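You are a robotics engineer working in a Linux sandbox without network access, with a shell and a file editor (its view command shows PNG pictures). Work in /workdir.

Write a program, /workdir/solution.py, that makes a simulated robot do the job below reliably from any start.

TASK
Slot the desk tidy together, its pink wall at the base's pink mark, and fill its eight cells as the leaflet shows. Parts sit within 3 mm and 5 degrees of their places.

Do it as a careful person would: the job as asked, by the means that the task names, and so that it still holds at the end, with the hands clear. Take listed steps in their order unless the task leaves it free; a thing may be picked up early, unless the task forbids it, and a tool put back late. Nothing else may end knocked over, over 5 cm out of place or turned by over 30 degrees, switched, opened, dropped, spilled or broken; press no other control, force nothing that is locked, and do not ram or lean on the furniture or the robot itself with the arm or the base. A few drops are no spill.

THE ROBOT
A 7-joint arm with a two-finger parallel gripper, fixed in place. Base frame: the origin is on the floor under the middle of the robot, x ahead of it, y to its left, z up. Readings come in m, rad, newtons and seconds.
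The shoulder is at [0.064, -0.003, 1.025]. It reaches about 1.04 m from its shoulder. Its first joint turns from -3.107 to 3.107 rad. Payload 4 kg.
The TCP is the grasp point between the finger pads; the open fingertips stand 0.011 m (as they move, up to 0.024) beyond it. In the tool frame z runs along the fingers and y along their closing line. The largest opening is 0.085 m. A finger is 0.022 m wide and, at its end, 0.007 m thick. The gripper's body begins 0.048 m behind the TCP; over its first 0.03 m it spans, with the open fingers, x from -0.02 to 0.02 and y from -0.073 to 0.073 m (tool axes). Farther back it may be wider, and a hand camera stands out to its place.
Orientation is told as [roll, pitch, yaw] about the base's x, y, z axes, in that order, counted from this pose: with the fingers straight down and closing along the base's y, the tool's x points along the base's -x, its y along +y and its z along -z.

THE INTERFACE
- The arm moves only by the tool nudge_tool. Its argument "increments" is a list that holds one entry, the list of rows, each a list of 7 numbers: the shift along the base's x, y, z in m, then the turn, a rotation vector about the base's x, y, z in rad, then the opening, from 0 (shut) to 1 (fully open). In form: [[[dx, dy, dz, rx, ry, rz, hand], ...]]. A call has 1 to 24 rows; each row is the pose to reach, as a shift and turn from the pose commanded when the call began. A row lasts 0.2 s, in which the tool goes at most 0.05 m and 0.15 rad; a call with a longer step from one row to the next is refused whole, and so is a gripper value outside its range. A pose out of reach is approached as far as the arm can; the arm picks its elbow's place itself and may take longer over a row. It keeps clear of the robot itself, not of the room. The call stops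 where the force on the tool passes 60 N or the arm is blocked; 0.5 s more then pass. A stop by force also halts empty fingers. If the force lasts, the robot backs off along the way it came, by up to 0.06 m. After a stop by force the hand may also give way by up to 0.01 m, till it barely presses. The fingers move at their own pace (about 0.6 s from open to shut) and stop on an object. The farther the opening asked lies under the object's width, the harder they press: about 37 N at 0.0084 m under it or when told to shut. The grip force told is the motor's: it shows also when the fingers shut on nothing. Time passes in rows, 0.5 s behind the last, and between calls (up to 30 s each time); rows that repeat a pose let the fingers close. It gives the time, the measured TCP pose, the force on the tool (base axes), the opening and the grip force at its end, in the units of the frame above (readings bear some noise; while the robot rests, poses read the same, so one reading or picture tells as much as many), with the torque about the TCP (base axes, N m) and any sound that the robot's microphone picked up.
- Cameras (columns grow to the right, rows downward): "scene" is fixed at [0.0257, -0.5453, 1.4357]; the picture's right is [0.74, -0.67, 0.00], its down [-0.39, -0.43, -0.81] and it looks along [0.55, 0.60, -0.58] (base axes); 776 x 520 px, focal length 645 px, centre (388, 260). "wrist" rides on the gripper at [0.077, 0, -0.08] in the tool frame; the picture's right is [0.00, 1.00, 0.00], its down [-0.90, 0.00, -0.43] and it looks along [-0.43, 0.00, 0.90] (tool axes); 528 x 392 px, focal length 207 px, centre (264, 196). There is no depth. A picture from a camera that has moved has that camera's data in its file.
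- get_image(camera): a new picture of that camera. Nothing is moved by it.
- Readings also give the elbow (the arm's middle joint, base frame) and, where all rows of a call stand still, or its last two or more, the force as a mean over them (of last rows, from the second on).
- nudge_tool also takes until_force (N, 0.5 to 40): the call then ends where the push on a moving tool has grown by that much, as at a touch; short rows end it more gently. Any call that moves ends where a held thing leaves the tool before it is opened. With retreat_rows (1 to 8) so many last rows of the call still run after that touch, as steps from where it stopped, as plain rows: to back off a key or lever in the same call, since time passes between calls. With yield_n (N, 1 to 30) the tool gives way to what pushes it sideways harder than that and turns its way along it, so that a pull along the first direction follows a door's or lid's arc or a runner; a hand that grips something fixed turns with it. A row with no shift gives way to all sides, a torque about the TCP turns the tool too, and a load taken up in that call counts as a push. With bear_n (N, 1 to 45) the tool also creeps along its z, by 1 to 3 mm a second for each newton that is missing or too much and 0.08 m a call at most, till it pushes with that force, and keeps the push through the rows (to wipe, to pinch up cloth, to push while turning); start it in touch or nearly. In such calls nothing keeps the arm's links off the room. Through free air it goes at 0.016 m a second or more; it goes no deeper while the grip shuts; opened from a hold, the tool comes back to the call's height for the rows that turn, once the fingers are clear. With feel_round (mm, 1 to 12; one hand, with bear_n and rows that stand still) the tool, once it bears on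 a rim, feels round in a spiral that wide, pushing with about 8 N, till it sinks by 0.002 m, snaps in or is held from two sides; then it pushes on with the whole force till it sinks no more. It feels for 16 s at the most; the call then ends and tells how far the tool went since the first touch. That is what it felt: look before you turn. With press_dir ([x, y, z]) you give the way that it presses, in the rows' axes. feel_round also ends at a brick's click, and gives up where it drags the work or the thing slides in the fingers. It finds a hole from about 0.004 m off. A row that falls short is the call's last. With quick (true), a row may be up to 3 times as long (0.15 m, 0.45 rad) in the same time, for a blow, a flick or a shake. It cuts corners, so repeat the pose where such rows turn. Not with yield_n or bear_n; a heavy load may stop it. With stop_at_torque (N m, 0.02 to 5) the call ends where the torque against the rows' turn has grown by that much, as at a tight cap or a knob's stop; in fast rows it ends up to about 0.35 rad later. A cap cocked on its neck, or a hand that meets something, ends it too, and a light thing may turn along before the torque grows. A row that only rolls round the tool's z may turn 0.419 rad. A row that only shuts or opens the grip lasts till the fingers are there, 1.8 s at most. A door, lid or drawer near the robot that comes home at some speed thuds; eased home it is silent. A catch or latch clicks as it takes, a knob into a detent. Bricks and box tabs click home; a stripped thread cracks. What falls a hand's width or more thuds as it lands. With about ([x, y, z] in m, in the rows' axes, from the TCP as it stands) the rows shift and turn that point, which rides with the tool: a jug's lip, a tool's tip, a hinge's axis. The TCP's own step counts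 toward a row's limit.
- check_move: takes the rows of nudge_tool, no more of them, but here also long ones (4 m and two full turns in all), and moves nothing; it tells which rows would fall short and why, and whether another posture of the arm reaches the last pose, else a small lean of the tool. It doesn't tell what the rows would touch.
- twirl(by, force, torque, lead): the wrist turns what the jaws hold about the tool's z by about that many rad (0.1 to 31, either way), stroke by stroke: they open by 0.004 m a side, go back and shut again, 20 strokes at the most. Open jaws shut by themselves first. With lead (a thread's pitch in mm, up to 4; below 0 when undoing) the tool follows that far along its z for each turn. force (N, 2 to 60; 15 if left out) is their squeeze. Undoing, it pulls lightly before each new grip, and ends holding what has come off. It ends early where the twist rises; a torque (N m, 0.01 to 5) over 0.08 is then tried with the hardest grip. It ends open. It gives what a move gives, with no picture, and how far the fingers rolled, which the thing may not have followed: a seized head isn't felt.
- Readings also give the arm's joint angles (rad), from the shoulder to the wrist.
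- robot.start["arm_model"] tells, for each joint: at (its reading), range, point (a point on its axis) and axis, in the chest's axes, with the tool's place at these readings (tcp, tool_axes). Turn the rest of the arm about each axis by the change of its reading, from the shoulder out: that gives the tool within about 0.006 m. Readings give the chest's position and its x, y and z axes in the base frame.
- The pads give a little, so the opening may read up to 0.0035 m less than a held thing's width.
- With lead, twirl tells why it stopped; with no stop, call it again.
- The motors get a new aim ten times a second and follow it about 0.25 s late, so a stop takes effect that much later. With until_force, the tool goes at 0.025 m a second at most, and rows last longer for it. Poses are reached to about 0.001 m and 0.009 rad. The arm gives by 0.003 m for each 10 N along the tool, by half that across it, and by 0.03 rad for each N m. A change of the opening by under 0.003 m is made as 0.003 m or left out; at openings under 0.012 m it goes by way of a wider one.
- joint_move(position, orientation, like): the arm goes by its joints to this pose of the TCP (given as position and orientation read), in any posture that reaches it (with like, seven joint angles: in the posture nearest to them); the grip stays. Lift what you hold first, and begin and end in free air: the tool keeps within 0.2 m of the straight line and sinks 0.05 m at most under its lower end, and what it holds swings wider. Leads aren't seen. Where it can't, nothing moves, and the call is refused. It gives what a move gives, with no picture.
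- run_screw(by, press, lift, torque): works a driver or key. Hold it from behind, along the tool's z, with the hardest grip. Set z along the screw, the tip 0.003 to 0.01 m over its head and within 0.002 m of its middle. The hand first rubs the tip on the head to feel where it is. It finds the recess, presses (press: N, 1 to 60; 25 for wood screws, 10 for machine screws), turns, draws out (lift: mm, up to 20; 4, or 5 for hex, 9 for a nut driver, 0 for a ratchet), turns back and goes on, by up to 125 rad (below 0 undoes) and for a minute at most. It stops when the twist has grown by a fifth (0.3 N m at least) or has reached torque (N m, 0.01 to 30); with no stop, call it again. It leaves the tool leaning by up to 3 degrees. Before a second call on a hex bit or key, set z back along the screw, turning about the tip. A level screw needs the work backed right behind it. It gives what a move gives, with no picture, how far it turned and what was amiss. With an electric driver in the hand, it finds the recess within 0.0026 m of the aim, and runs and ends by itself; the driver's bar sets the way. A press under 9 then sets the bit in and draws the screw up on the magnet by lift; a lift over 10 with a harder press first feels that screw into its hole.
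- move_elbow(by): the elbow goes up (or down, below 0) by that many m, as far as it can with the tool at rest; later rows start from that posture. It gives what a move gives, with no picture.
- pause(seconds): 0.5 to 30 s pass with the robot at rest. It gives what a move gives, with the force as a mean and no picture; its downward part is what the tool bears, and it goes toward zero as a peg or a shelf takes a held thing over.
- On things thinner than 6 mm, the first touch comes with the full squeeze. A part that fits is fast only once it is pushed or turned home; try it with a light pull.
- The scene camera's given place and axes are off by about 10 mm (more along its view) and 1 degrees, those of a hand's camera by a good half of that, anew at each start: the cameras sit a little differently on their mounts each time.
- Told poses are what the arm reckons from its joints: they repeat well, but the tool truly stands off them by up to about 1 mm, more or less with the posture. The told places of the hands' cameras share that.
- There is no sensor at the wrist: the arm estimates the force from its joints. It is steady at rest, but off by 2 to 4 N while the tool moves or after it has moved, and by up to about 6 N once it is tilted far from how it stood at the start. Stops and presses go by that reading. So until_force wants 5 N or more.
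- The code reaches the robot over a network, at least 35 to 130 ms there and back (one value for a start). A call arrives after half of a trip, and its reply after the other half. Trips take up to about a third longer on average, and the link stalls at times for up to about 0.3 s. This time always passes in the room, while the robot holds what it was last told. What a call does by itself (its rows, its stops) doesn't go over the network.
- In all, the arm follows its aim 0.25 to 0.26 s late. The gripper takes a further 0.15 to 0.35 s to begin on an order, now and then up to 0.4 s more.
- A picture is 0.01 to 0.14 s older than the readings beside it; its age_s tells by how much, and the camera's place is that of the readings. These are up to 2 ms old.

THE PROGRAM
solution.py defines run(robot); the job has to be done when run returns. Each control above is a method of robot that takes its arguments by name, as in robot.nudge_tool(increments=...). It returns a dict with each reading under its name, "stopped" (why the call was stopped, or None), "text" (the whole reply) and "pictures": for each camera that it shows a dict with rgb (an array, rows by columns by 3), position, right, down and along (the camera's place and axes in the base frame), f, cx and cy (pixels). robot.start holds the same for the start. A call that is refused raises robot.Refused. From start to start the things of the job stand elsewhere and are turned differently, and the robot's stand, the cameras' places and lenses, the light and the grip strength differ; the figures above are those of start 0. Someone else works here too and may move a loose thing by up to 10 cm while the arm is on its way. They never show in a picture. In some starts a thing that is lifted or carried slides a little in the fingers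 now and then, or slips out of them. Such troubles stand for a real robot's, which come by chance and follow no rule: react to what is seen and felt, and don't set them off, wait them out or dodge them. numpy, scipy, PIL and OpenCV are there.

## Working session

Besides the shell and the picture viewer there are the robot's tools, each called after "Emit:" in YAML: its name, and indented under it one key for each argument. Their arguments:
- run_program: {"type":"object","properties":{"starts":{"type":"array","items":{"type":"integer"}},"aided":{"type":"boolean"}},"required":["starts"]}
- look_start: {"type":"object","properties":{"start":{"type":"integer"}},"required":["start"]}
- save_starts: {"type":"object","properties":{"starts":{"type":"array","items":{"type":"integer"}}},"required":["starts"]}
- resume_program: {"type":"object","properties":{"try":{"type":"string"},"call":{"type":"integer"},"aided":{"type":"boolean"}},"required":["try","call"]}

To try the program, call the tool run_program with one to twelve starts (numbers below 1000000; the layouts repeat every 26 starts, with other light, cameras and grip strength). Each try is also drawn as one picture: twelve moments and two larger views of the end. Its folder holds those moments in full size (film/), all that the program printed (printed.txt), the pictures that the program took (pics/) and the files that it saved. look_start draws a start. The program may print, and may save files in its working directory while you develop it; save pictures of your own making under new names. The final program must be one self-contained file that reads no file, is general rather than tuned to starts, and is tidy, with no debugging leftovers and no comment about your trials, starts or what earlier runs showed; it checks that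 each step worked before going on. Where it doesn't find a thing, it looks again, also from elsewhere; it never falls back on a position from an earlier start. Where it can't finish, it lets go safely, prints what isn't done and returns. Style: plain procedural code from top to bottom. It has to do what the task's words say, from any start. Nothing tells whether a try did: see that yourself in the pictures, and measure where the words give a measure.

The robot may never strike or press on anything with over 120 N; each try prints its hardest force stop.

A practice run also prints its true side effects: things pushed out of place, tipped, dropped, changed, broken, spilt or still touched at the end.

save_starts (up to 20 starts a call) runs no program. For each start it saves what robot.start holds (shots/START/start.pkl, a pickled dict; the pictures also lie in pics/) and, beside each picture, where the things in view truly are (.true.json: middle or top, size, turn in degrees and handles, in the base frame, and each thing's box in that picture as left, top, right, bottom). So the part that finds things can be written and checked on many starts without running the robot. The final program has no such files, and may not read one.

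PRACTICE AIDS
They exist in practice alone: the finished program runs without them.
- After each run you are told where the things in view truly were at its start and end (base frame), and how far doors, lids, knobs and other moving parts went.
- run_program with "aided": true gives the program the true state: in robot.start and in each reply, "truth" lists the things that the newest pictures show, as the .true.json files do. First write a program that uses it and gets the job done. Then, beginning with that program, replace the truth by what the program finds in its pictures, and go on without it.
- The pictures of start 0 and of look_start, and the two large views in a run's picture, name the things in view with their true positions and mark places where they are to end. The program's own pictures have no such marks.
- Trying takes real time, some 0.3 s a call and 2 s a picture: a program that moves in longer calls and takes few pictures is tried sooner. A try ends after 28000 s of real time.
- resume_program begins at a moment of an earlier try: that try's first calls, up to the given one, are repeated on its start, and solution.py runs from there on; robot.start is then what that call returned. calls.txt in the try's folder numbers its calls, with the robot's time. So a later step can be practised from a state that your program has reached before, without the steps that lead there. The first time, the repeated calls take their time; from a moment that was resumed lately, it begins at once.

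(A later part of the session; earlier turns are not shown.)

Emit:
run_program:
  starts: [200,201,202,203,204,205,206,207,209,213,214,216]

```text
start 200: the program ran to its end; ended at 837 s after 463 calls; force stops 0; side effects: none; picture: runs/026_start200/film.png
truly, at the start (base frame, m): long pink wall middle [0.56, 0.395, 0.77], turned -90.0 degrees; long yellow wall middle [0.61, 0.395, 0.776], turned -90.0 degrees; long teal wall middle [0.66, 0.395, 0.782], turned -90.0 degrees; white cross wall middle [0.61, -0.075, 0.779], turned -90.0 degrees; white cross wall middle [0.61, -0.125, 0.779], turned -90.0 degrees; white cross wall middle [0.61, -0.175, 0.779], turned -90.0 degrees; white cross wall middle [0.61, -0.225, 0.779], turned -90.0 degrees; white cross wall middle [0.61, -0.275, 0.779], turned -90.0 degrees; green glue bottle middle [0.445, -0.096, 0.803], turned -111.0 degrees; orange crayon box middle [0.501, 0.416, 0.796], turned 9.0 degrees; purple glitter tube middle [0.315, 0.474, 0.758], turned 91.0 degrees; blue chalk box middle [0.535, -0.369, 0.787], turned -120.0 degrees; red poster paint pot middle [0.347, -0.239, 0.776], turned -6.0 degrees; black clip box middle [0.383, -0.007, 0.782], turned 177.0 degrees; yellow poster paint pot middle [0.382, 0.341, 0.782], turned -50.0 degrees; teal glue stick middle [0.509, 0.298, 0.787], turned 89.0 degrees
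truly, at the end (base frame, m): long pink wall middle [0.485, 0.11, 0.776], turned -90.0 degrees; long yellow wall middle [0.534, 0.11, 0.782], turned -90.0 degrees; long teal wall middle [0.582, 0.11, 0.788], turned -90.0 degrees; white cross wall middle [0.534, 0.11, 0.794], turned -90.0 degrees; white cross wall middle [0.533, 0.206, 0.794], turned -90.0 degrees; white cross wall middle [0.534, 0.014, 0.794], turned -90.0 degrees; white cross wall middle [0.533, 0.158, 0.794], turned -90.0 degrees; white cross wall middle [0.534, 0.062, 0.794], turned -90.0 degrees; green glue bottle middle [0.557, 0.182, 0.818], turned -81.0 degrees; orange crayon box middle [0.557, 0.134, 0.811], turned 90.0 degrees; purple glitter tube middle [0.559, 0.086, 0.811], turned 36.0 degrees; blue chalk box middle [0.558, 0.038, 0.808], turned 0.0 degrees; red poster paint pot middle [0.509, 0.182, 0.797], turned 159.0 degrees; black clip box middle [0.511, 0.134, 0.797], turned -180.0 degrees; yellow poster paint pot middle [0.509, 0.087, 0.797], turned -5.0 degrees; teal glue stick middle [0.51, 0.038, 0.802], turned 99.0 degrees
Setback: the purple tube is not where it was.
Setback: the purple tube slipped out of the fingers.
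Setback: the blue box slipped out of the fingers.
The desk tidy is put together and filled.

start 201: the program ran to its end; ended at 700 s after 396 calls; force stops 0; side effects: none; picture: runs/026_start201/film.png
truly, at the start (base frame, m): long pink wall middle [0.66, 0.345, 0.77], turned -90.0 degrees; long yellow wall middle [0.71, 0.345, 0.776], turned -90.0 degrees; long teal wall middle [0.76, 0.345, 0.782], turned -90.0 degrees; white cross wall middle [0.71, -0.125, 0.779], turned -90.0 degrees; white cross wall middle [0.71, -0.175, 0.779], turned -90.0 degrees; white cross wall middle [0.71, -0.225, 0.779], turned -90.0 degrees; white cross wall middle [0.71, -0.275, 0.779], turned -90.0 degrees; white cross wall middle [0.71, -0.325, 0.779], turned -90.0 degrees; green glue bottle middle [0.524, -0.249, 0.803], turned -4.0 degrees; orange crayon box middle [0.438, 0.325, 0.79], turned -37.0 degrees; purple glitter tube middle [0.609, 0.317, 0.796], turned -41.0 degrees; blue chalk box middle [0.615, -0.423, 0.787], turned 13.0 degrees; red poster paint pot middle [0.457, -0.132, 0.776], turned -59.0 degrees; black clip box middle [0.588, -0.271, 0.782], turned 151.0 degrees; yellow poster paint pot middle [0.411, 0.428, 0.758], turned -90.0 degrees; teal glue stick middle [0.555, 0.224, 0.787], turned 77.0 degrees
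truly, at the end (base frame, m): long pink wall middle [0.583, 0.062, 0.776], turned -90.0 degrees; long yellow wall middle [0.631, 0.062, 0.782], turned -90.0 degrees; long teal wall middle [0.679, 0.062, 0.788], turned 90.0 degrees; white cross wall middle [0.631, 0.062, 0.794], turned -90.0 degrees; white cross wall middle [0.631, 0.157, 0.794], turned -90.0 degrees; white cross wall middle [0.631, -0.034, 0.794], turned -90.0 degrees; white cross wall middle [0.631, 0.11, 0.794], turned -90.0 degrees; white cross wall middle [0.631, 0.014, 0.794], turned -90.0 degrees; green glue bottle middle [0.654, 0.134, 0.818], turned 29.0 degrees; orange crayon box middle [0.656, 0.086, 0.811], turned 0.0 degrees; purple glitter tube middle [0.656, 0.038, 0.811], turned -15.0 degrees; blue chalk box middle [0.655, -0.011, 0.808], turned 0.0 degrees; red poster paint pot middle [0.608, 0.133, 0.797], turned -85.0 degrees; black clip box middle [0.608, 0.085, 0.797], turned -180.0 degrees; yellow poster paint pot middle [0.607, 0.038, 0.797], turned -39.0 degrees; teal glue stick middle [0.607, -0.01, 0.802], turned 80.0 degrees
Setback: the yellow pot slipped out of the fingers.
The desk tidy is put together and filled.

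start 202: the program ran to its end; ended at 742 s after 414 calls; force stops 0; side effects: none; picture: runs/026_start202/film.png
truly, at the start (base frame, m): long pink wall middle [0.56, 0.295, 0.77], turned -90.0 degrees; long yellow wall middle [0.61, 0.295, 0.776], turned -90.0 degrees; long teal wall middle [0.66, 0.295, 0.782], turned -90.0 degrees; white cross wall middle [0.61, -0.175, 0.779], turned -90.0 degrees; white cross wall middle [0.61, -0.225, 0.779], turned -90.0 degrees; white cross wall middle [0.61, -0.275, 0.779], turned -90.0 degrees; white cross wall middle [0.61, -0.325, 0.779], turned -90.0 degrees; white cross wall middle [0.61, -0.375, 0.779], turned -90.0 degrees; green glue bottle middle [0.386, -0.155, 0.803], turned 14.0 degrees; orange crayon box middle [0.523, 0.178, 0.796], turned -176.0 degrees; purple glitter tube middle [0.341, 0.223, 0.79], turned -62.0 degrees; blue chalk box middle [0.405, -0.464, 0.787], turned -167.0 degrees; red poster paint pot middle [0.341, -0.09, 0.776], turned 45.0 degrees; black clip box middle [0.421, -0.273, 0.782], turned -169.0 degrees; yellow poster paint pot middle [0.517, 0.324, 0.782], turned -159.0 degrees; teal glue stick middle [0.381, 0.359, 0.787], turned 71.0 degrees
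truly, at the end (base frame, m): long pink wall middle [0.485, 0.009, 0.776], turned -90.0 degrees; long yellow wall middle [0.533, 0.009, 0.782], turned -90.0 degrees; long teal wall middle [0.581, 0.009, 0.788], turned -90.0 degrees; white cross wall middle [0.533, 0.009, 0.794], turned -90.0 degrees; white cross wall middle [0.533, 0.105, 0.794], turned -90.0 degrees; white cross wall middle [0.534, -0.087, 0.794], turned -90.0 degrees; white cross wall middle [0.533, 0.057, 0.794], turned -90.0 degrees; white cross wall middle [0.533, -0.039, 0.794], turned -90.0 degrees; green glue bottle middle [0.557, 0.08, 0.818], turned 51.0 degrees; orange crayon box middle [0.557, 0.033, 0.811], turned -90.0 degrees; purple glitter tube middle [0.558, -0.016, 0.811], turned -158.0 degrees; blue chalk box middle [0.558, -0.064, 0.808], turned -180.0 degrees; red poster paint pot middle [0.509, 0.081, 0.797], turned 13.0 degrees; black clip box middle [0.511, 0.032, 0.797], turned -89.0 degrees; yellow poster paint pot middle [0.509, -0.016, 0.797], turned -143.0 degrees; teal glue stick middle [0.511, -0.063, 0.802], turned -19.0 degrees
Setback: the blue box slipped out of the fingers.
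The desk tidy is put together and filled.

start 203: the program ran to its end; ended at 713 s after 404 calls; force stops 0; side effects: none; picture: runs/026_start203/film.png
truly, at the start (base frame, m): long pink wall middle [0.66, 0.345, 0.77], turned -90.0 degrees; long yellow wall middle [0.71, 0.345, 0.776], turned -90.0 degrees; long teal wall middle [0.76, 0.345, 0.782], turned -90.0 degrees; white cross wall middle [0.71, -0.125, 0.779], turned -90.0 degrees; white cross wall middle [0.71, -0.175, 0.779], turned -90.0 degrees; white cross wall middle [0.71, -0.225, 0.779], turned -90.0 degrees; white cross wall middle [0.71, -0.275, 0.779], turned -90.0 degrees; white cross wall middle [0.71, -0.325, 0.779], turned -90.0 degrees; green glue bottle middle [0.392, -0.119, 0.758], turned 93.0 degrees; orange crayon box middle [0.488, 0.297, 0.796], turned 46.0 degrees; purple glitter tube middle [0.601, 0.422, 0.796], turned -40.0 degrees; blue chalk box middle [0.57, -0.302, 0.793], turned -73.0 degrees; red poster paint pot middle [0.444, -0.25, 0.776], turned 45.0 degrees; black clip box middle [0.594, -0.147, 0.782], turned -92.0 degrees; yellow poster paint pot middle [0.621, 0.274, 0.782], turned 80.0 degrees; teal glue stick middle [0.575, 0.216, 0.787], turned -10.0 degrees
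truly, at the end (base frame, m): long pink wall middle [0.585, 0.059, 0.776], turned -90.0 degrees; long yellow wall middle [0.633, 0.059, 0.782], turned -90.0 degrees; long teal wall middle [0.681, 0.06, 0.788], turned 90.0 degrees; white cross wall middle [0.633, 0.06, 0.794], turned -90.0 degrees; white cross wall middle [0.633, 0.155, 0.794], turned -90.0 degrees; white cross wall middle [0.633, -0.037, 0.794], turned -90.0 degrees; white cross wall middle [0.633, 0.107, 0.794], turned -90.0 degrees; white cross wall middle [0.633, 0.011, 0.794], turned -90.0 degrees; green glue bottle middle [0.657, 0.131, 0.818], turned -25.0 degrees; orange crayon box middle [0.657, 0.083, 0.811], turned 91.0 degrees; purple glitter tube middle [0.657, 0.035, 0.811], turned -20.0 degrees; blue chalk box middle [0.657, -0.014, 0.808], turned -90.0 degrees; red poster paint pot middle [0.609, 0.131, 0.797], turned -16.0 degrees; black clip box middle [0.61, 0.083, 0.797], turned -90.0 degrees; yellow poster paint pot middle [0.608, 0.035, 0.797], turned 105.0 degrees; teal glue stick middle [0.61, -0.013, 0.802], turned -65.0 degrees
The desk tidy is put together and filled.

start 204: the program ran to its end; ended at 687 s after 375 calls; force stops 0; side effects: none; picture: runs/026_start204/film.png
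truly, at the start (base frame, m): long pink wall middle [0.56, 0.345, 0.77], turned -90.0 degrees; long yellow wall middle [0.61, 0.345, 0.776], turned -90.0 degrees; long teal wall middle [0.66, 0.345, 0.782], turned -90.0 degrees; white cross wall middle [0.61, -0.125, 0.779], turned -90.0 degrees; white cross wall middle [0.61, -0.175, 0.779], turned -90.0 degrees; white cross wall middle [0.61, -0.225, 0.779], turned -90.0 degrees; white cross wall middle [0.61, -0.275, 0.779], turned -90.0 degrees; white cross wall middle [0.61, -0.325, 0.779], turned -90.0 degrees; green glue bottle middle [0.377, -0.06, 0.803], turned 52.0 degrees; orange crayon box middle [0.384, 0.265, 0.796], turned -156.0 degrees; purple glitter tube middle [0.507, 0.291, 0.796], turned -149.0 degrees; blue chalk box middle [0.566, -0.419, 0.787], turned 114.0 degrees; red poster paint pot middle [0.423, -0.145, 0.782], turned 87.0 degrees; black clip box middle [0.507, -0.284, 0.782], turned -117.0 degrees; yellow poster paint pot middle [0.429, 0.425, 0.782], turned 83.0 degrees; teal glue stick middle [0.349, 0.333, 0.781], turned -37.0 degrees
truly, at the end (base frame, m): long pink wall middle [0.486, 0.06, 0.776], turned -90.0 degrees; long yellow wall middle [0.534, 0.06, 0.782], turned -90.0 degrees; long teal wall middle [0.582, 0.06, 0.788], turned -90.0 degrees; white cross wall middle [0.534, 0.06, 0.794], turned -90.0 degrees; white cross wall middle [0.534, 0.156, 0.794], turned -90.0 degrees; white cross wall middle [0.534, -0.036, 0.794], turned -90.0 degrees; white cross wall middle [0.534, 0.108, 0.794], turned -90.0 degrees; white cross wall middle [0.534, 0.011, 0.794], turned -90.0 degrees; green glue bottle middle [0.557, 0.132, 0.818], turned 72.0 degrees; orange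 crayon box middle [0.558, 0.084, 0.811], turned -90.0 degrees; purple glitter tube middle [0.558, 0.036, 0.811], turned -131.0 degrees; blue chalk box middle [0.558, -0.013, 0.808], turned 90.0 degrees; red poster paint pot middle [0.51, 0.132, 0.797], turned 63.0 degrees; black clip box middle [0.511, 0.084, 0.797], turned -90.0 degrees; yellow poster paint pot middle [0.51, 0.035, 0.797], turned 82.0 degrees; teal glue stick middle [0.51, -0.012, 0.802], turned -123.0 degrees
The desk tidy is put together and filled.

start 205: the program ran to its end; ended at 772 s after 437 calls; force stops 0; side effects: none; picture: runs/026_start205/film.png
truly, at the start (base frame, m): long pink wall middle [0.66, 0.395, 0.77], turned -90.0 degrees; long yellow wall middle [0.71, 0.395, 0.776], turned -90.0 degrees; long teal wall middle [0.76, 0.395, 0.782], turned -90.0 degrees; white cross wall middle [0.71, -0.075, 0.779], turned -90.0 degrees; white cross wall middle [0.71, -0.125, 0.779], turned -90.0 degrees; white cross wall middle [0.71, -0.175, 0.779], turned -90.0 degrees; white cross wall middle [0.71, -0.225, 0.779], turned -90.0 degrees; white cross wall middle [0.71, -0.275, 0.779], turned -90.0 degrees; green glue bottle middle [0.589, -0.144, 0.803], turned 169.0 degrees; orange crayon box middle [0.621, 0.374, 0.796], turned -84.0 degrees; purple glitter tube middle [0.506, 0.451, 0.796], turned 140.0 degrees; blue chalk box middle [0.401, -0.279, 0.758], turned -112.0 degrees; red poster paint pot middle [0.507, -0.148, 0.782], turned -111.0 degrees; black clip box middle [0.461, -0.223, 0.78], turned 162.0 degrees; yellow poster paint pot middle [0.613, 0.266, 0.782], turned -111.0 degrees; teal glue stick middle [0.484, 0.274, 0.787], turned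 33.0 degrees
truly, at the end (base frame, m): long pink wall middle [0.584, 0.11, 0.776], turned -90.0 degrees; long yellow wall middle [0.632, 0.11, 0.782], turned -90.0 degrees; long teal wall middle [0.68, 0.11, 0.788], turned -90.0 degrees; white cross wall middle [0.632, 0.11, 0.794], turned -90.0 degrees; white cross wall middle [0.632, 0.206, 0.794], turned -90.0 degrees; white cross wall middle [0.632, 0.014, 0.794], turned -90.0 degrees; white cross wall middle [0.632, 0.158, 0.794], turned -90.0 degrees; white cross wall middle [0.632, 0.062, 0.794], turned -90.0 degrees; green glue bottle middle [0.655, 0.183, 0.818], turned -167.0 degrees; orange crayon box middle [0.656, 0.135, 0.811], turned 0.0 degrees; purple glitter tube middle [0.657, 0.086, 0.811], turned 150.0 degrees; blue chalk box middle [0.657, 0.038, 0.808], turned -180.0 degrees; red poster paint pot middle [0.609, 0.182, 0.797], turned -136.0 degrees; black clip box middle [0.61, 0.134, 0.797], turned -180.0 degrees; yellow poster paint pot middle [0.607, 0.085, 0.797], turned -99.0 degrees; teal glue stick middle [0.609, 0.038, 0.802], turned 41.0 degrees
Setback: the orange box slipped out of the fingers.
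The desk tidy is put together and filled.

start 206: the program ran to its end; ended at 706 s after 396 calls; force stops 0; side effects: none; picture: runs/026_start206/film.png
truly, at the start (base frame, m): long pink wall middle [0.66, 0.445, 0.77], turned -90.0 degrees; long yellow wall middle [0.71, 0.445, 0.776], turned -90.0 degrees; long teal wall middle [0.76, 0.445, 0.782], turned -90.0 degrees; white cross wall middle [0.71, -0.025, 0.779], turned -90.0 degrees; white cross wall middle [0.71, -0.075, 0.779], turned -90.0 degrees; white cross wall middle [0.71, -0.125, 0.779], turned -90.0 degrees; white cross wall middle [0.71, -0.175, 0.779], turned -90.0 degrees; white cross wall middle [0.71, -0.225, 0.779], turned -90.0 degrees; green glue bottle middle [0.488, -0.186, 0.803], turned -163.0 degrees; orange crayon box middle [0.436, 0.437, 0.79], turned -96.0 degrees; purple glitter tube middle [0.608, 0.477, 0.796], turned 154.0 degrees; blue chalk box middle [0.607, -0.202, 0.793], turned 176.0 degrees; red poster paint pot middle [0.521, -0.068, 0.782], turned 88.0 degrees; black clip box middle [0.601, -0.127, 0.782], turned -62.0 degrees; yellow poster paint pot middle [0.605, 0.415, 0.782], turned -23.0 degrees; teal glue stick middle [0.499, 0.338, 0.787], turned -169.0 degrees
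truly, at the end (base frame, m): long pink wall middle [0.584, 0.16, 0.776], turned -90.0 degrees; long yellow wall middle [0.632, 0.16, 0.782], turned -90.0 degrees; long teal wall middle [0.68, 0.159, 0.788], turned -90.0 degrees; white cross wall middle [0.632, 0.159, 0.794], turned -90.0 degrees; white cross wall middle [0.632, 0.255, 0.794], turned -90.0 degrees; white cross wall middle [0.631, 0.064, 0.794], turned -90.0 degrees; white cross wall middle [0.632, 0.208, 0.794], turned -90.0 degrees; white cross wall middle [0.632, 0.112, 0.794], turned -90.0 degrees; green glue bottle middle [0.657, 0.231, 0.818], turned -128.0 degrees; orange crayon box middle [0.657, 0.185, 0.811], turned -90.0 degrees; purple glitter tube middle [0.656, 0.136, 0.811], turned 165.0 degrees; blue chalk box middle [0.656, 0.088, 0.808], turned -90.0 degrees; red poster paint pot middle [0.609, 0.232, 0.797], turned 53.0 degrees; black clip box middle [0.61, 0.184, 0.797], turned -90.0 degrees; yellow poster paint pot middle [0.608, 0.136, 0.797], turned -14.0 degrees; teal glue stick middle [0.608, 0.088, 0.802], turned -172.0 degrees
Setback: the blue box slipped out of the fingers.
The desk tidy is put together and filled.

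start 207: the program ran to its end; ended at 881 s after 481 calls; force stops 0; side effects: none; picture: runs/026_start207/film.png
truly, at the start (base frame, m): long pink wall middle [0.56, 0.345, 0.77], turned -90.0 degrees; long yellow wall middle [0.61, 0.345, 0.776], turned -90.0 degrees; long teal wall middle [0.66, 0.345, 0.782], turned -90.0 degrees; white cross wall middle [0.61, -0.125, 0.779], turned -90.0 degrees; white cross wall middle [0.61, -0.175, 0.779], turned -90.0 degrees; white cross wall middle [0.61, -0.225, 0.779], turned -90.0 degrees; white cross wall middle [0.61, -0.275, 0.779], turned -90.0 degrees; white cross wall middle [0.61, -0.325, 0.779], turned -90.0 degrees; green glue bottle middle [0.503, -0.257, 0.803], turned -176.0 degrees; orange crayon box middle [0.506, 0.397, 0.796], turned 140.0 degrees; purple glitter tube middle [0.383, 0.403, 0.796], turned 14.0 degrees; blue chalk box middle [0.427, -0.424, 0.787], turned 98.0 degrees; red poster paint pot middle [0.344, -0.214, 0.776], turned 10.0 degrees; black clip box middle [0.448, -0.151, 0.782], turned -123.0 degrees; yellow poster paint pot middle [0.385, 0.341, 0.782], turned 171.0 degrees; teal glue stick middle [0.306, 0.243, 0.756], turned 89.0 degrees
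truly, at the end (base frame, m): long pink wall middle [0.484, 0.06, 0.776], turned -90.0 degrees; long yellow wall middle [0.532, 0.06, 0.782], turned -90.0 degrees; long teal wall middle [0.58, 0.06, 0.788], turned -90.0 degrees; white cross wall middle [0.531, 0.06, 0.794], turned -90.0 degrees; white cross wall middle [0.531, 0.156, 0.794], turned -90.0 degrees; white cross wall middle [0.531, -0.036, 0.794], turned -90.0 degrees; white cross wall middle [0.532, 0.108, 0.794], turned -90.0 degrees; white cross wall middle [0.532, 0.012, 0.794], turned -90.0 degrees; green glue bottle middle [0.555, 0.132, 0.818], turned -138.0 degrees; orange crayon box middle [0.556, 0.084, 0.811], turned -180.0 degrees; purple glitter tube middle [0.556, 0.036, 0.811], turned 76.0 degrees; blue chalk box middle [0.556, -0.013, 0.808], turned 90.0 degrees; red poster paint pot middle [0.508, 0.131, 0.797], turned 3.0 degrees; black clip box middle [0.509, 0.085, 0.797], turned -90.0 degrees; yellow poster paint pot middle [0.509, 0.036, 0.797], turned 129.0 degrees; teal glue stick middle [0.508, -0.012, 0.802], turned -77.0 degrees
Setback: the green bottle slipped out of the fingers.
Setback: the purple tube slipped out of the fingers.
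Setback: the yellow pot slipped out of the fingers.
The desk tidy is put together and filled.

start 209: the program ran to its end; ended at 842 s after 457 calls; force stops 0; side effects: none; picture: runs/026_start209/film.png
truly, at the start (base frame, m): long pink wall middle [0.66, 0.345, 0.77], turned -90.0 degrees; long yellow wall middle [0.71, 0.345, 0.776], turned -90.0 degrees; long teal wall middle [0.76, 0.345, 0.782], turned -90.0 degrees; white cross wall middle [0.71, -0.125, 0.779], turned -90.0 degrees; white cross wall middle [0.71, -0.175, 0.779], turned -90.0 degrees; white cross wall middle [0.71, -0.225, 0.779], turned -90.0 degrees; white cross wall middle [0.71, -0.275, 0.779], turned -90.0 degrees; white cross wall middle [0.71, -0.325, 0.779], turned -90.0 degrees; green glue bottle middle [0.609, -0.103, 0.803], turned -179.0 degrees; orange crayon box middle [0.568, 0.348, 0.796], turned -26.0 degrees; purple glitter tube middle [0.607, 0.286, 0.796], turned 73.0 degrees; blue chalk box middle [0.645, -0.403, 0.787], turned -74.0 degrees; red poster paint pot middle [0.507, -0.199, 0.782], turned 177.0 degrees; black clip box middle [0.443, -0.087, 0.776], turned 33.0 degrees; yellow poster paint pot middle [0.408, 0.333, 0.758], turned -83.0 degrees; teal glue stick middle [0.596, 0.405, 0.787], turned 102.0 degrees
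truly, at the end (base frame, m): long pink wall middle [0.584, 0.06, 0.776], turned -90.0 degrees; long yellow wall middle [0.632, 0.06, 0.782], turned -90.0 degrees; long teal wall middle [0.68, 0.06, 0.788], turned 90.0 degrees; white cross wall middle [0.632, 0.06, 0.794], turned -90.0 degrees; white cross wall middle [0.631, 0.156, 0.794], turned -90.0 degrees; white cross wall middle [0.632, -0.036, 0.794], turned -90.0 degrees; white cross wall middle [0.631, 0.108, 0.794], turned -90.0 degrees; white cross wall middle [0.632, 0.012, 0.794], turned -90.0 degrees; green glue bottle middle [0.655, 0.133, 0.818], turned -154.0 degrees; orange crayon box middle [0.656, 0.084, 0.811], turned 0.0 degrees; purple glitter tube middle [0.656, 0.036, 0.811], turned 96.0 degrees; blue chalk box middle [0.656, -0.012, 0.808], turned -90.0 degrees; red poster paint pot middle [0.608, 0.132, 0.797], turned 158.0 degrees; black clip box middle [0.609, 0.085, 0.797], turned 90.0 degrees; yellow poster paint pot middle [0.608, 0.036, 0.797], turned 146.0 degrees; teal glue stick middle [0.608, -0.012, 0.802], turned 25.0 degrees
Setback: the purple tube is not where it was.
Setback: the purple tube is not where it was.
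Setback: the purple tube is not where it was.
The desk tidy is put together and filled.

start 213: the program ran to its end; ended at 623 s after 306 calls; force stops 0; side effects: none; picture: runs/026_start213/film.png
truly, at the start (base frame, m): long pink wall middle [0.56, 0.295, 0.77], turned -90.0 degrees; long yellow wall middle [0.61, 0.295, 0.776], turned -90.0 degrees; long teal wall middle [0.66, 0.295, 0.782], turned -90.0 degrees; white cross wall middle [0.61, -0.175, 0.779], turned -90.0 degrees; white cross wall middle [0.61, -0.225, 0.779], turned -90.0 degrees; white cross wall middle [0.61, -0.275, 0.779], turned -90.0 degrees; white cross wall middle [0.61, -0.325, 0.779], turned -90.0 degrees; white cross wall middle [0.61, -0.375, 0.779], turned -90.0 degrees; green glue bottle middle [0.286, -0.202, 0.758], turned 93.0 degrees; orange crayon box middle [0.494, 0.244, 0.796], turned 7.0 degrees; purple glitter tube middle [0.32, 0.344, 0.79], turned -22.0 degrees; blue chalk box middle [0.502, -0.478, 0.787], turned -83.0 degrees; red poster paint pot middle [0.461, -0.15, 0.782], turned -143.0 degrees; black clip box middle [0.346, -0.125, 0.776], turned 19.0 degrees; yellow poster paint pot middle [0.331, 0.181, 0.776], turned -113.0 degrees; teal glue stick middle [0.421, 0.323, 0.787], turned 164.0 degrees
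truly, at the end (base frame, m): long pink wall middle [0.486, 0.01, 0.776], turned -90.0 degrees; long yellow wall middle [0.534, 0.01, 0.782], turned -90.0 degrees; long teal wall middle [0.636, 0.296, 0.771], turned -90.0 degrees; white cross wall middle [0.61, -0.175, 0.779], turned -90.0 degrees; white cross wall middle [0.61, -0.225, 0.779], turned -90.0 degrees; white cross wall middle [0.61, -0.275, 0.779], turned -90.0 degrees; white cross wall middle [0.61, -0.325, 0.779], turned -90.0 degrees; white cross wall middle [0.61, -0.375, 0.779], turned -90.0 degrees; green glue bottle middle [0.286, -0.202, 0.758], turned 93.0 degrees; orange crayon box middle [0.459, 0.218, 0.796], turned 0.0 degrees; purple glitter tube middle [0.32, 0.344, 0.79], turned -22.0 degrees; blue chalk box middle [0.502, -0.478, 0.787], turned -83.0 degrees; red poster paint pot middle [0.461, -0.15, 0.782], turned -143.0 degrees; black clip box middle [0.346, -0.125, 0.776], turned 19.0 degrees; yellow poster paint pot middle [0.331, 0.181, 0.776], turned -113.0 degrees; teal glue stick middle [0.421, 0.323, 0.787], turned 164.0 degrees
Setback: the teal wall slipped out of the fingers.
Setback: the teal wall slipped out of the fingers.
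Setback: the orange box slipped out of the fingers.
Not in place: teal wall, cross wall 1, cross wall 2, cross wall 3, cross wall 4, cross wall 5, green bottle, orange box, purple tube, blue box, black box, red pot, yellow pot, teal stick.

start 214: the program ran to its end; ended at 742 s after 425 calls; force stops 0; side effects: none; picture: runs/026_start214/film.png
truly, at the start (base frame, m): long pink wall middle [0.56, 0.445, 0.77], turned -90.0 degrees; long yellow wall middle [0.61, 0.445, 0.776], turned -90.0 degrees; long teal wall middle [0.66, 0.445, 0.782], turned -90.0 degrees; white cross wall middle [0.61, -0.025, 0.779], turned -90.0 degrees; white cross wall middle [0.61, -0.075, 0.779], turned -90.0 degrees; white cross wall middle [0.61, -0.125, 0.779], turned -90.0 degrees; white cross wall middle [0.61, -0.175, 0.779], turned -90.0 degrees; white cross wall middle [0.61, -0.225, 0.779], turned -90.0 degrees; green glue bottle middle [0.343, 0.056, 0.797], turned -64.0 degrees; orange crayon box middle [0.295, 0.338, 0.758], turned -103.0 degrees; purple glitter tube middle [0.517, 0.479, 0.796], turned 43.0 degrees; blue chalk box middle [0.4, -0.301, 0.787], turned -84.0 degrees; red poster paint pot middle [0.344, -0.096, 0.776], turned -33.0 degrees; black clip box middle [0.469, -0.106, 0.782], turned -175.0 degrees; yellow poster paint pot middle [0.384, 0.415, 0.782], turned 66.0 degrees; teal glue stick middle [0.51, 0.398, 0.787], turned 97.0 degrees
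truly, at the end (base frame, m): long pink wall middle [0.485, 0.159, 0.776], turned -90.0 degrees; long yellow wall middle [0.533, 0.159, 0.782], turned -90.0 degrees; long teal wall middle [0.581, 0.159, 0.788], turned -90.0 degrees; white cross wall middle [0.533, 0.159, 0.794], turned -90.0 degrees; white cross wall middle [0.533, 0.255, 0.794], turned -90.0 degrees; white cross wall middle [0.534, 0.063, 0.794], turned -90.0 degrees; white cross wall middle [0.533, 0.207, 0.794], turned -90.0 degrees; white cross wall middle [0.533, 0.111, 0.794], turned -90.0 degrees; green glue bottle middle [0.556, 0.232, 0.818], turned -59.0 degrees; orange crayon box middle [0.557, 0.184, 0.811], turned 90.0 degrees; purple glitter tube middle [0.557, 0.136, 0.811], turned 55.0 degrees; blue chalk box middle [0.558, 0.088, 0.808], turned 90.0 degrees; red poster paint pot middle [0.51, 0.231, 0.797], turned 105.0 degrees; black clip box middle [0.51, 0.183, 0.797], turned -179.0 degrees; yellow poster paint pot middle [0.509, 0.137, 0.797], turned 53.0 degrees; teal glue stick middle [0.51, 0.087, 0.802], turned 89.0 degrees
Setback: there is no room to take the cross wall 5.
Setback: there is no room to take the cross wall 5.
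Setback: there is no room to take the cross wall 5.
Setback: there is no room to take the cross wall 5.
The desk tidy is put together and filled.

start 216: the program ran to its end; ended at 869 s after 444 calls; force stops 0; side effects: none; picture: runs/026_start216/film.png
truly, at the start (base frame, m): long pink wall middle [0.66, 0.445, 0.77], turned -90.0 degrees; long yellow wall middle [0.71, 0.445, 0.776], turned -90.0 degrees; long teal wall middle [0.76, 0.445, 0.782], turned -90.0 degrees; white cross wall middle [0.71, -0.025, 0.779], turned -90.0 degrees; white cross wall middle [0.71, -0.075, 0.779], turned -90.0 degrees; white cross wall middle [0.71, -0.125, 0.779], turned -90.0 degrees; white cross wall middle [0.71, -0.175, 0.779], turned -90.0 degrees; white cross wall middle [0.71, -0.225, 0.779], turned -90.0 degrees; green glue bottle middle [0.612, -0.124, 0.803], turned -113.0 degrees; orange crayon box middle [0.584, 0.416, 0.796], turned -136.0 degrees; purple glitter tube middle [0.488, 0.444, 0.796], turned 114.0 degrees; blue chalk box middle [0.591, -0.319, 0.787], turned -5.0 degrees; red poster paint pot middle [0.416, 0.082, 0.758], turned 86.0 degrees; black clip box middle [0.461, -0.025, 0.78], turned -141.0 degrees; yellow poster paint pot middle [0.597, 0.343, 0.782], turned 68.0 degrees; teal glue stick middle [0.445, 0.544, 0.781], turned -133.0 degrees
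truly, at the end (base frame, m): long pink wall middle [0.585, 0.16, 0.776], turned -90.0 degrees; long yellow wall middle [0.633, 0.16, 0.782], turned -90.0 degrees; long teal wall middle [0.422, -0.214, 0.775], turned 166.0 degrees; white cross wall middle [0.432, -0.167, 0.777], turned 168.0 degrees; white cross wall middle [0.514, -0.177, 0.811], turned 180.0 degrees; white cross wall middle [0.341, -0.144, 0.764], turned 167.0 degrees; white cross wall middle [0.551, -0.214, 0.749], turned -141.0 degrees; white cross wall middle [0.71, -0.225, 0.779], turned -90.0 degrees; green glue bottle middle [0.612, -0.124, 0.803], turned -113.0 degrees; orange crayon box middle [0.584, 0.416, 0.796], turned -136.0 degrees; purple glitter tube middle [0.488, 0.444, 0.796], turned 114.0 degrees; blue chalk box middle [0.591, -0.319, 0.787], turned -5.0 degrees; red poster paint pot middle [0.416, 0.082, 0.758], turned 86.0 degrees; black clip box middle [0.461, -0.025, 0.78], turned -141.0 degrees; yellow poster paint pot middle [0.597, 0.343, 0.782], turned 68.0 degrees; teal glue stick middle [0.445, 0.544, 0.781], turned -133.0 degrees
Setback: the tidy is not where it was.
Setback: the tidy is not where it was.
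Setback: the tidy is not where it was.
Setback: the cross wall 4 is not where it was.
Setback: the tidy is not where it was.
Setback: the tidy is not where it was.
Setback: the cross wall 4 is not where it was.
Setback: the cross wall 4 is not where it was.
Not in place: cross wall 4, cross wall 5, green bottle, orange box, purple tube, blue box, black box, red pot, yellow pot, teal stick.
```

```bash
cd /workdir; python st.py 026_start216 026_start213 026_start214 026_start209| cut -c1-170 | head -120
```

```text
## runs/026_start209
pink wall |  30 LOWCOVER purple tube 0.03 767
pink wall |  30 SETBACK the purple tube is not where it was
pink wall |  43 search purple tube [0.45, 0.05, 0.04, 0.02, 0.02, 0.01, 0.01, 0.01]
pink wall |  43 located purple tube [606.9 286.2 794.8]
pink wall |  48 LOWCOVER purple tube 0.04 737
pink wall |  48 SETBACK the purple tube is not where it was
pink wall |  61 search purple tube [0.45, 0.04, 0.03, 0.03, 0.03, 0.01, 0.01, 0.01]
pink wall |  61 located purple tube [606.9 286.4 795. ]
pink wall |  72 search pink wall [0.73, 0.72, 0.22, 0.14, 0.0]
pink wall |  72 located pink wall [659.5 345.2 770.3]
pink wall |  77 LOWCOVER purple tube 0.05 770
pink wall |  77 SETBACK the purple tube is not where it was
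pink wall |  90 search purple tube [0.46, 0.04, 0.03, 0.03, 0.03, 0.03, 0.03, 0.01]
pink wall |  90 located purple tube [606.7 286.1 794.9]
   end  457 refind [ 0.1 -0.2 0. -0. ]
## runs/026_start213
teal wall |  77 SETBACK the teal wall slipped out of the fingers
teal wall |  90 search teal wall [0.77, 0.74, 0.32, 0.15, 0.0]
teal wall |  90 located teal wall [659.8 295.4 783.5]
teal wall |  98 SETBACK the teal wall slipped out of the fingers
teal wall |  111 search teal wall [0.17, 0.11, 0.05, 0.04, 0.0]
teal wall |  111 hunt teal wall [0.82, 0.36, 0.27, 0.27]
teal wall |  111 located teal wall [635.6 295.9 771.7]
teal wall |  122 search teal wall [0.12, 0.05, 0.05, 0.02, 0.0]
teal wall |  122 hunt teal wall [0.84, 0.83, 0.27, 0.27]
teal wall |  122 located teal wall [635.4 296. 771.4]
teal wall |  184 search teal wall [0.28, 0.02, 0.02, 0.02, 0.0]
teal wall |  184 hunt teal wall [0.84, 0.84, 0.24, 0.24]
teal wall |  184 located teal wall [635.3 295.9 771.5]
teal wall |  205 SETBACK the orange box slipped out of the fingers
teal wall |  218 search orange box [0.8, 0.79, 0.18, 0.09, 0.08, 0.08, 0.07, 0.07]
teal wall |  218 located orange box [457. 217.9 796. ]
teal wall |  241 search teal wall [0.26, 0.03, 0.02, 0.02, 0.0]
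teal wall |  241 hunt teal wall [0.82, 0.82, 0.8, 0.26]
teal wall |  241 located teal wall [635.3 296.1 771.5]
teal wall |  303 search teal wall [0.2, 0.14, 0.05, 0.02, 0.0]
teal wall |  303 hunt teal wall [0.83, 0.83, 0.29, 0.29]
teal wall |  303 located teal wall [635.4 295.9 771.6]
   end  306 refind [0.3 0. 0. 0.1]
## runs/026_start214
cross wall 5 |  186 SETBACK there is no room to take the cross wall 5
cross wall 5 |  189 SETBACK there is no room to take the cross wall 5
cross wall 5 |  192 SETBACK there is no room to take the cross wall 5
cross wall 5 |  195 SETBACK there is no room to take the cross wall 5
cross wall 5 |  208 search cross wall 5 [0.53, 0.24, 0.2, 0.19, 0.18, 0.17, 0.14, 0.13]
cross wall 5 |  208 located cross wall 5 [ 609.9 -224.5 780.4]
yellow pot |  393 misfit yellow pot 0.62 [ 1.4 0.9 -1.2 -0.5 -0.1 0.1]
teal stick |  422 misfit yellow pot 0.62 [ 1.4 0.9 -1.2 -0.5 -0.1 0.1]
teal stick |  422 misfit yellow pot 0.65 [ 1.7 1. -0.4 -0.1 -0.1 0.1]
   end  425 refind [-0. 0.3 -0. 0.1]
## runs/026_start216
cross wall 4 |  195 SETBACK the tidy is not where it was
cross wall 4 |  198 ASIDE
cross wall 4 |  212 search cross wall 4 [0.75, 0.65, 0.45, 0.25, 0.02, 0.0, 0.0, 0.0]
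cross wall 4 |  212 located cross wall 4 [ 515.1 -170.8 783.9]
cross wall 4 |  222 SETBACK the tidy is not where it was
cross wall 4 |  225 ASIDE
cross wall 4 |  239 search cross wall 4 [0.73, 0.72, 0.34, 0.33, 0.33, 0.2, 0.14, 0.05]
cross wall 4 |  239 located cross wall 4 [ 563.2 -173.5 785.3]
cross wall 4 |  249 SETBACK the tidy is not where it was
cross wall 4 |  252 ASIDE
cross wall 4 |  265 search cross wall 4 [0.42, 0.26, 0.15, 0.12, 0.01, 0.01, 0.0, 0.0]
cross wall 4 |  265 located cross wall 4 [ 521.9 -210.6 782.1]
cross wall 4 |  271 loose cross wall 4 0.2 [ -0.1 0.8 -0.1 0.1 1.2 -178.8]
cross wall 4 |  271 SETBACK the cross wall 4 is not where it was
cross wall 4 |  284 search cross wall 4 [0.76, 0.71, 0.36, 0.24, 0.05, 0.03, 0.01, 0.01]
cross wall 4 |  284 located cross wall 4 [ 515.5 -161.7 787.7]
cross wall 4 |  295 search cross wall 4 [0.72, 0.71, 0.71, 0.29, 0.19, 0.16, 0.16, 0.03]
cross wall 4 |  295 located cross wall 4 [ 515.4 -161.8 787.4]
cross wall 4 |  305 SETBACK the tidy is not where it was
cross wall 4 |  308 ASIDE
cross wall 4 |  322 search cross wall 4 [0.64, 0.47, 0.25, 0.22, 0.05, 0.04, 0.01, 0.01]
cross wall 4 |  322 located cross wall 4 [ 512.2 -175.7 786.5]
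cross wall 4 |  332 held 0.72 [-1.1 -0. -3.4 -0. 2. -0. ]
cross wall 4 |  332 SETBACK the tidy is not where it was
cross wall 4 |  335 ASIDE
cross wall 4 |  349 search cross wall 4 [0.2, 0.17, 0.14, 0.14, 0.04, 0.03, 0.02, 0.01]
cross wall 4 |  349 hunt cross wall 4 [0.19, 0.18, 0.17, 0.16]
cross wall 4 |  349 located cross wall 4 None
cross wall 4 |  361 search cross wall 4 [0.13, 0.12, 0.1, 0.09, 0.08, 0.07, 0.04, 0.02]
cross wall 4 |  361 hunt cross wall 4 [0.25, 0.18, 0.16, 0.13]
cross wall 4 |  361 located cross wall 4 [ 537. -199.8 787.3]
cross wall 4 |  371 search cross wall 4 [0.16, 0.15, 0.13, 0.13, 0.09, 0.05, 0.02, 0.02]
cross wall 4 |  371 hunt cross wall 4 [0.24, 0.15, 0.15, 0.14]
cross wall 4 |  371 located cross wall 4 None
cross wall 4 |  383 search cross wall 4 [0.15, 0.15, 0.14, 0.13, 0.12, 0.08, 0.05, 0.04]
cross wall 4 |  383 hunt cross wall 4 [0.2, 0.15, 0.14, 0.13]
cross wall 4 |  383 located cross wall 4 None
cross wall 4 |  397 search cross wall 4 [0.24, 0.14, 0.14, 0.13, 0.12, 0.1, 0.1, 0.09]
cross wall 4 |  397 hunt cross wall 4 [0.33, 0.3, 0.28, 0.26]
cross wall 4 |  397 located cross wall 4 [ 561.6 -184.3 806.7]
cross wall 4 |  400 loose cross wall 4 0.03 [ 1.2 -4.8 -1.2 3. -11. -179. ]
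cross wall 4 |  400 SETBACK the cross wall 4 is not where it was
cross wall 4 |  413 search cross wall 4 [0.19, 0.18, 0.17, 0.15, 0.14, 0.04, 0.02, 0.02]
cross wall 4 |  413 hunt cross wall 4 [0.7, 0.21, 0.18, 0.16]
cross wall 4 |  413 located cross wall 4 [ 514.2 -177.7 810.9]
cross wall 4 |  416 loose cross wall 4 0.37 [ 16.3 0.1 12.4 -60.9 1. 169.1]
cross wall 4 |  416 SETBACK the cross wall 4 is not where it was
cross wall 4 |  429 search cross wall 4 [0.06, 0.03, 0.02, 0.01, 0.01, 0.01, 0.0, 0.0]
cross wall 4 |  429 hunt cross wall 4 [0.2, 0.2, 0.18, 0.17]
cross wall 4 |  429 located cross wall 4 None
cross wall 4 |  441 search cross wall 4 [0.2, 0.2, 0.2, 0.18, 0.18, 0.18, 0.02, 0.02]
cross wall 4 |  441 hunt cross wall 4 [0.21, 0.2, 0.19, 0.14]
cross wall 4 |  441 located cross wall 4 [797.2 512.1 779.6]
   end  444 refind [-0. 0. 0. -0.]
```

View /workdir/runs/026_start216/film.png

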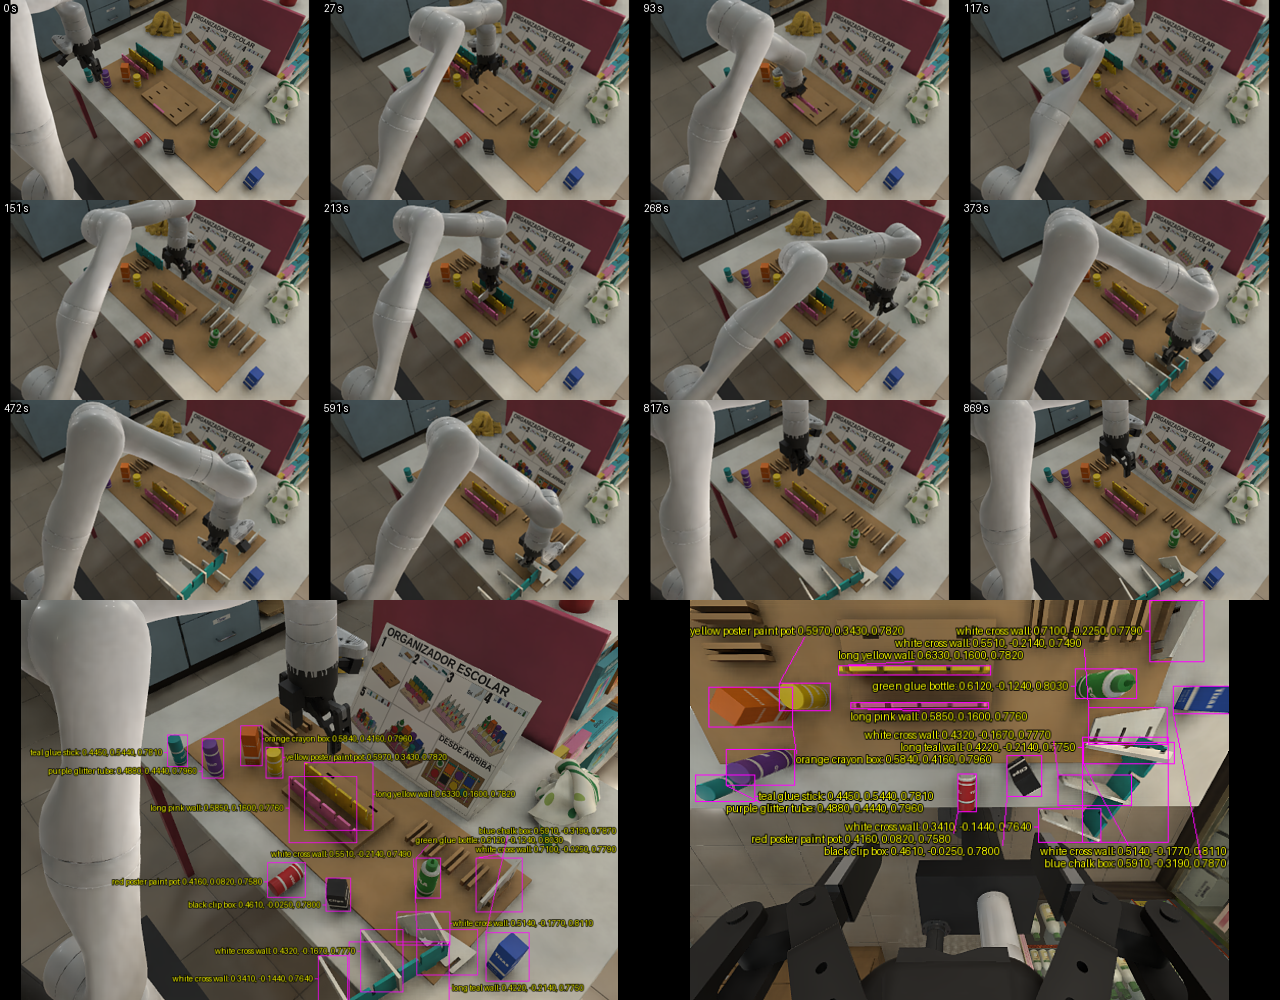

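```bash
cd /workdir; awk '$1>=140 && $1<=200' runs/026_start216/log.txt | sed 's/  */ /g' | cut -c1-150
```

```text
 140 tidy 0.84 [ 0.1 -0. -0. -0.1]
 140 misfit cross wall 2 3.44 [-0.2 -0. 17.2 -0. -0.1 -0.2] 
 140 inspect cross wall 2 0.77
 140 misfit cross wall 2 0.1 [ 0. -0.3 0. -0.3 -0.1 -0.1] 
 140 == ADVANCE cross wall 3 t 261.8 cpu 38
 140 pick cross wall 3 at [ 709.8 -125.3 746.2] grip [ 5.5 0. 60. ] lean 0 spin 0 open 0.026 seat
 143 loose cross wall 3 0.81 [ 0.1 -0.1 0.1 0. 0. -0. ] 
 145 loose cross wall 3 0.85 [-0.1 0.3 0.1 0.1 0. -0.1] 
 146 drive True touch 9 miss [ 0.1 -0.8 -0.3] [ 0.1 -0. -0.1] F [ 0.6 0.6 -1.2] w 0.0262
 147 grip True 0.0061 27.3
 149 held 0.82 [-0.3 -0. 0. -0. 0. 0. ] 
 149 tidy 0.79 [ 0.1 0. -0. 0.1]
 150 drive True touch 9 miss [0. 0. 0.1] [0.1 0. 0.1] F [0.6 0.9 1.1] w 0.0061
 151 held 0.7 [ 0. 0. -0. -0. -0.2 0. ] 
 151 tidy 0.82 [-0.2 0.1 0. 0. ]
 152 drive True touch 9 miss [-0.2 -0.3 0.2] [0.1 0.3 0.1] F [1.3 0. 0.6] w 0.0061
 153 held 0.74 [-0.2 -0. -0.7 -0. -0. 0. ] 
 153 tidy 0.84 [-0.2 -0.1 0. -0.1]
 154 drive True touch 9 miss [ 0. -0.4 0.1] [-0.3 -0. -0.1] F [ 0.3 -0.2 0.8] w 0.0061
 155 drive True touch 7 miss [ 0. -0.3 0. ] [-0.3 -0. -0.1] F [-0.5 1.5 0.1] w 0.0061
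 157 drive True touch 10 miss [-0.1 0. -0.1] [-0.3 -0. -0.1] F [ 0.9 -0.9 -0.2] w 0.0061
 157 insert 17.1
 163 tidy 0.78 [ 0.3 -0.2 0. 0.1]
 163 misfit cross wall 3 3.43 [-0.6 0.1 17.1 -0.3 0. -0.1] 
 163 inspect cross wall 3 0.52
 163 misfit cross wall 3 0.14 [-0.1 -0.3 0.5 -0.2 -0. -0.1] 
 163 == ADVANCE cross wall 4 t 297.8 cpu 39
 163 pick cross wall 4 at [ 709.6 -175.3 745.8] grip [ 5.5 0. 60. ] lean 0 spin 0 open 0.026 seat
 166 loose cross wall 4 0.84 [ 0.3 0.4 0. -0. -0. 0.2] 
 168 loose cross wall 4 0.75 [-0.4 -0.2 0.1 0.1 -0. -0.2] 
 169 drive True touch 9 miss [-0.3 0.1 -0.5] [ 0. 0.1 -0.1] F [0.5 0.9 0.5] w 0.0258
 170 grip True 0.0061 27.2
 172 held 0.72 [0.3 0. 0.3 0. 0. 0. ] 
 172 tidy 0.81 [-0.3 -0.1 0. -0. ]
 173 drive True touch 9 miss [ 0.1 -0.2 0.2] [0.1 0.1 0.1] F [ 0.9 -0.6 2.5] w 0.0061
 174 held 0.68 [-0. -0. 0. -0. 0.3 -0. ] 
 174 tidy 0.83 [-0. 0. 0. -0.]
 175 drive True touch 9 miss [-0.3 0. -0.4] [ 0.1 -0.1 0.1] F [ 0.3 -0.7 -0.2] w 0.0061
 176 held 0.71 [-0. -0. 0. 0. 0. -0.] 
 176 tidy 0.81 [-0. 0.1 -0. 0.1]
 177 drive True touch 9 miss [-0.2 -0. -0.1] [ 0.1 -0.1 0.1] F [-0.1 0.1 -0.1] w 0.0061
 178 drive True touch 7 miss [-0.1 0.3 -0.6] [ 0.1 -0.1 0.1] F [0.7 1.1 0.5] w 0.0061
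 180 drive True touch 10 miss [-0.3 -0. -0. ] [ 0.1 -0.1 0.1] F [ 0.7 -0.4 0.2] w 0.0061
 180 insert 18.3
 186 tidy 0.73 [ 0.6 -0. 0. -0.1]
 186 misfit cross wall 4 3.67 [-1. 0.1 18.3 0.1 0.1 -0.1] 
 186 inspect cross wall 4 0.54
 186 misfit cross wall 4 3.22 [ 1. -0.2 16. 0.6 2.4 0.2] 
 186 == ADVANCE cross wall 4 t 334.1 cpu 41
 186 pick cross wall 4 at [632.8 207.8 776.9] grip [24. 0. 57.] lean 0 spin 0 open 0.026 seat
 189 loose cross wall 4 0.74 [ 0.3 -0.3 0. -0.5 -2.4 0. ] 
 191 loose cross wall 4 0.74 [-0.4 0.1 0. 0.1 0. -0.1] 
 192 drive True touch 9 miss [ 0.3 0.1 -0.6] [-0.2 -0.3 -0.1] F [ 1. -0.1 0. ] w 0.0258
 193 grip True 0.0061 26.8
 195 held 0.65 [0. 0. 1.1 0. 0.3 0. ] 
 195 tidy 0.02 [0. 0. 0. 0.]
 195 SETBACK the tidy is not where it was
 195 RECOVER
 198 tidy 0.19 [-0. 0. 0. -0.]
 198 tidy 0.0 [-0. 0. 0. -0.]
 198 tidy 0.1 [ 0. -0. 0. -0.]
 198 tidy 0.0 [ 0. 0. 0. -0.]
 198 tidy 0.0 [ 0. -0. 0. -0.]
 198 refind [-0. 0. 0. -0.]
 198 ASIDE
```

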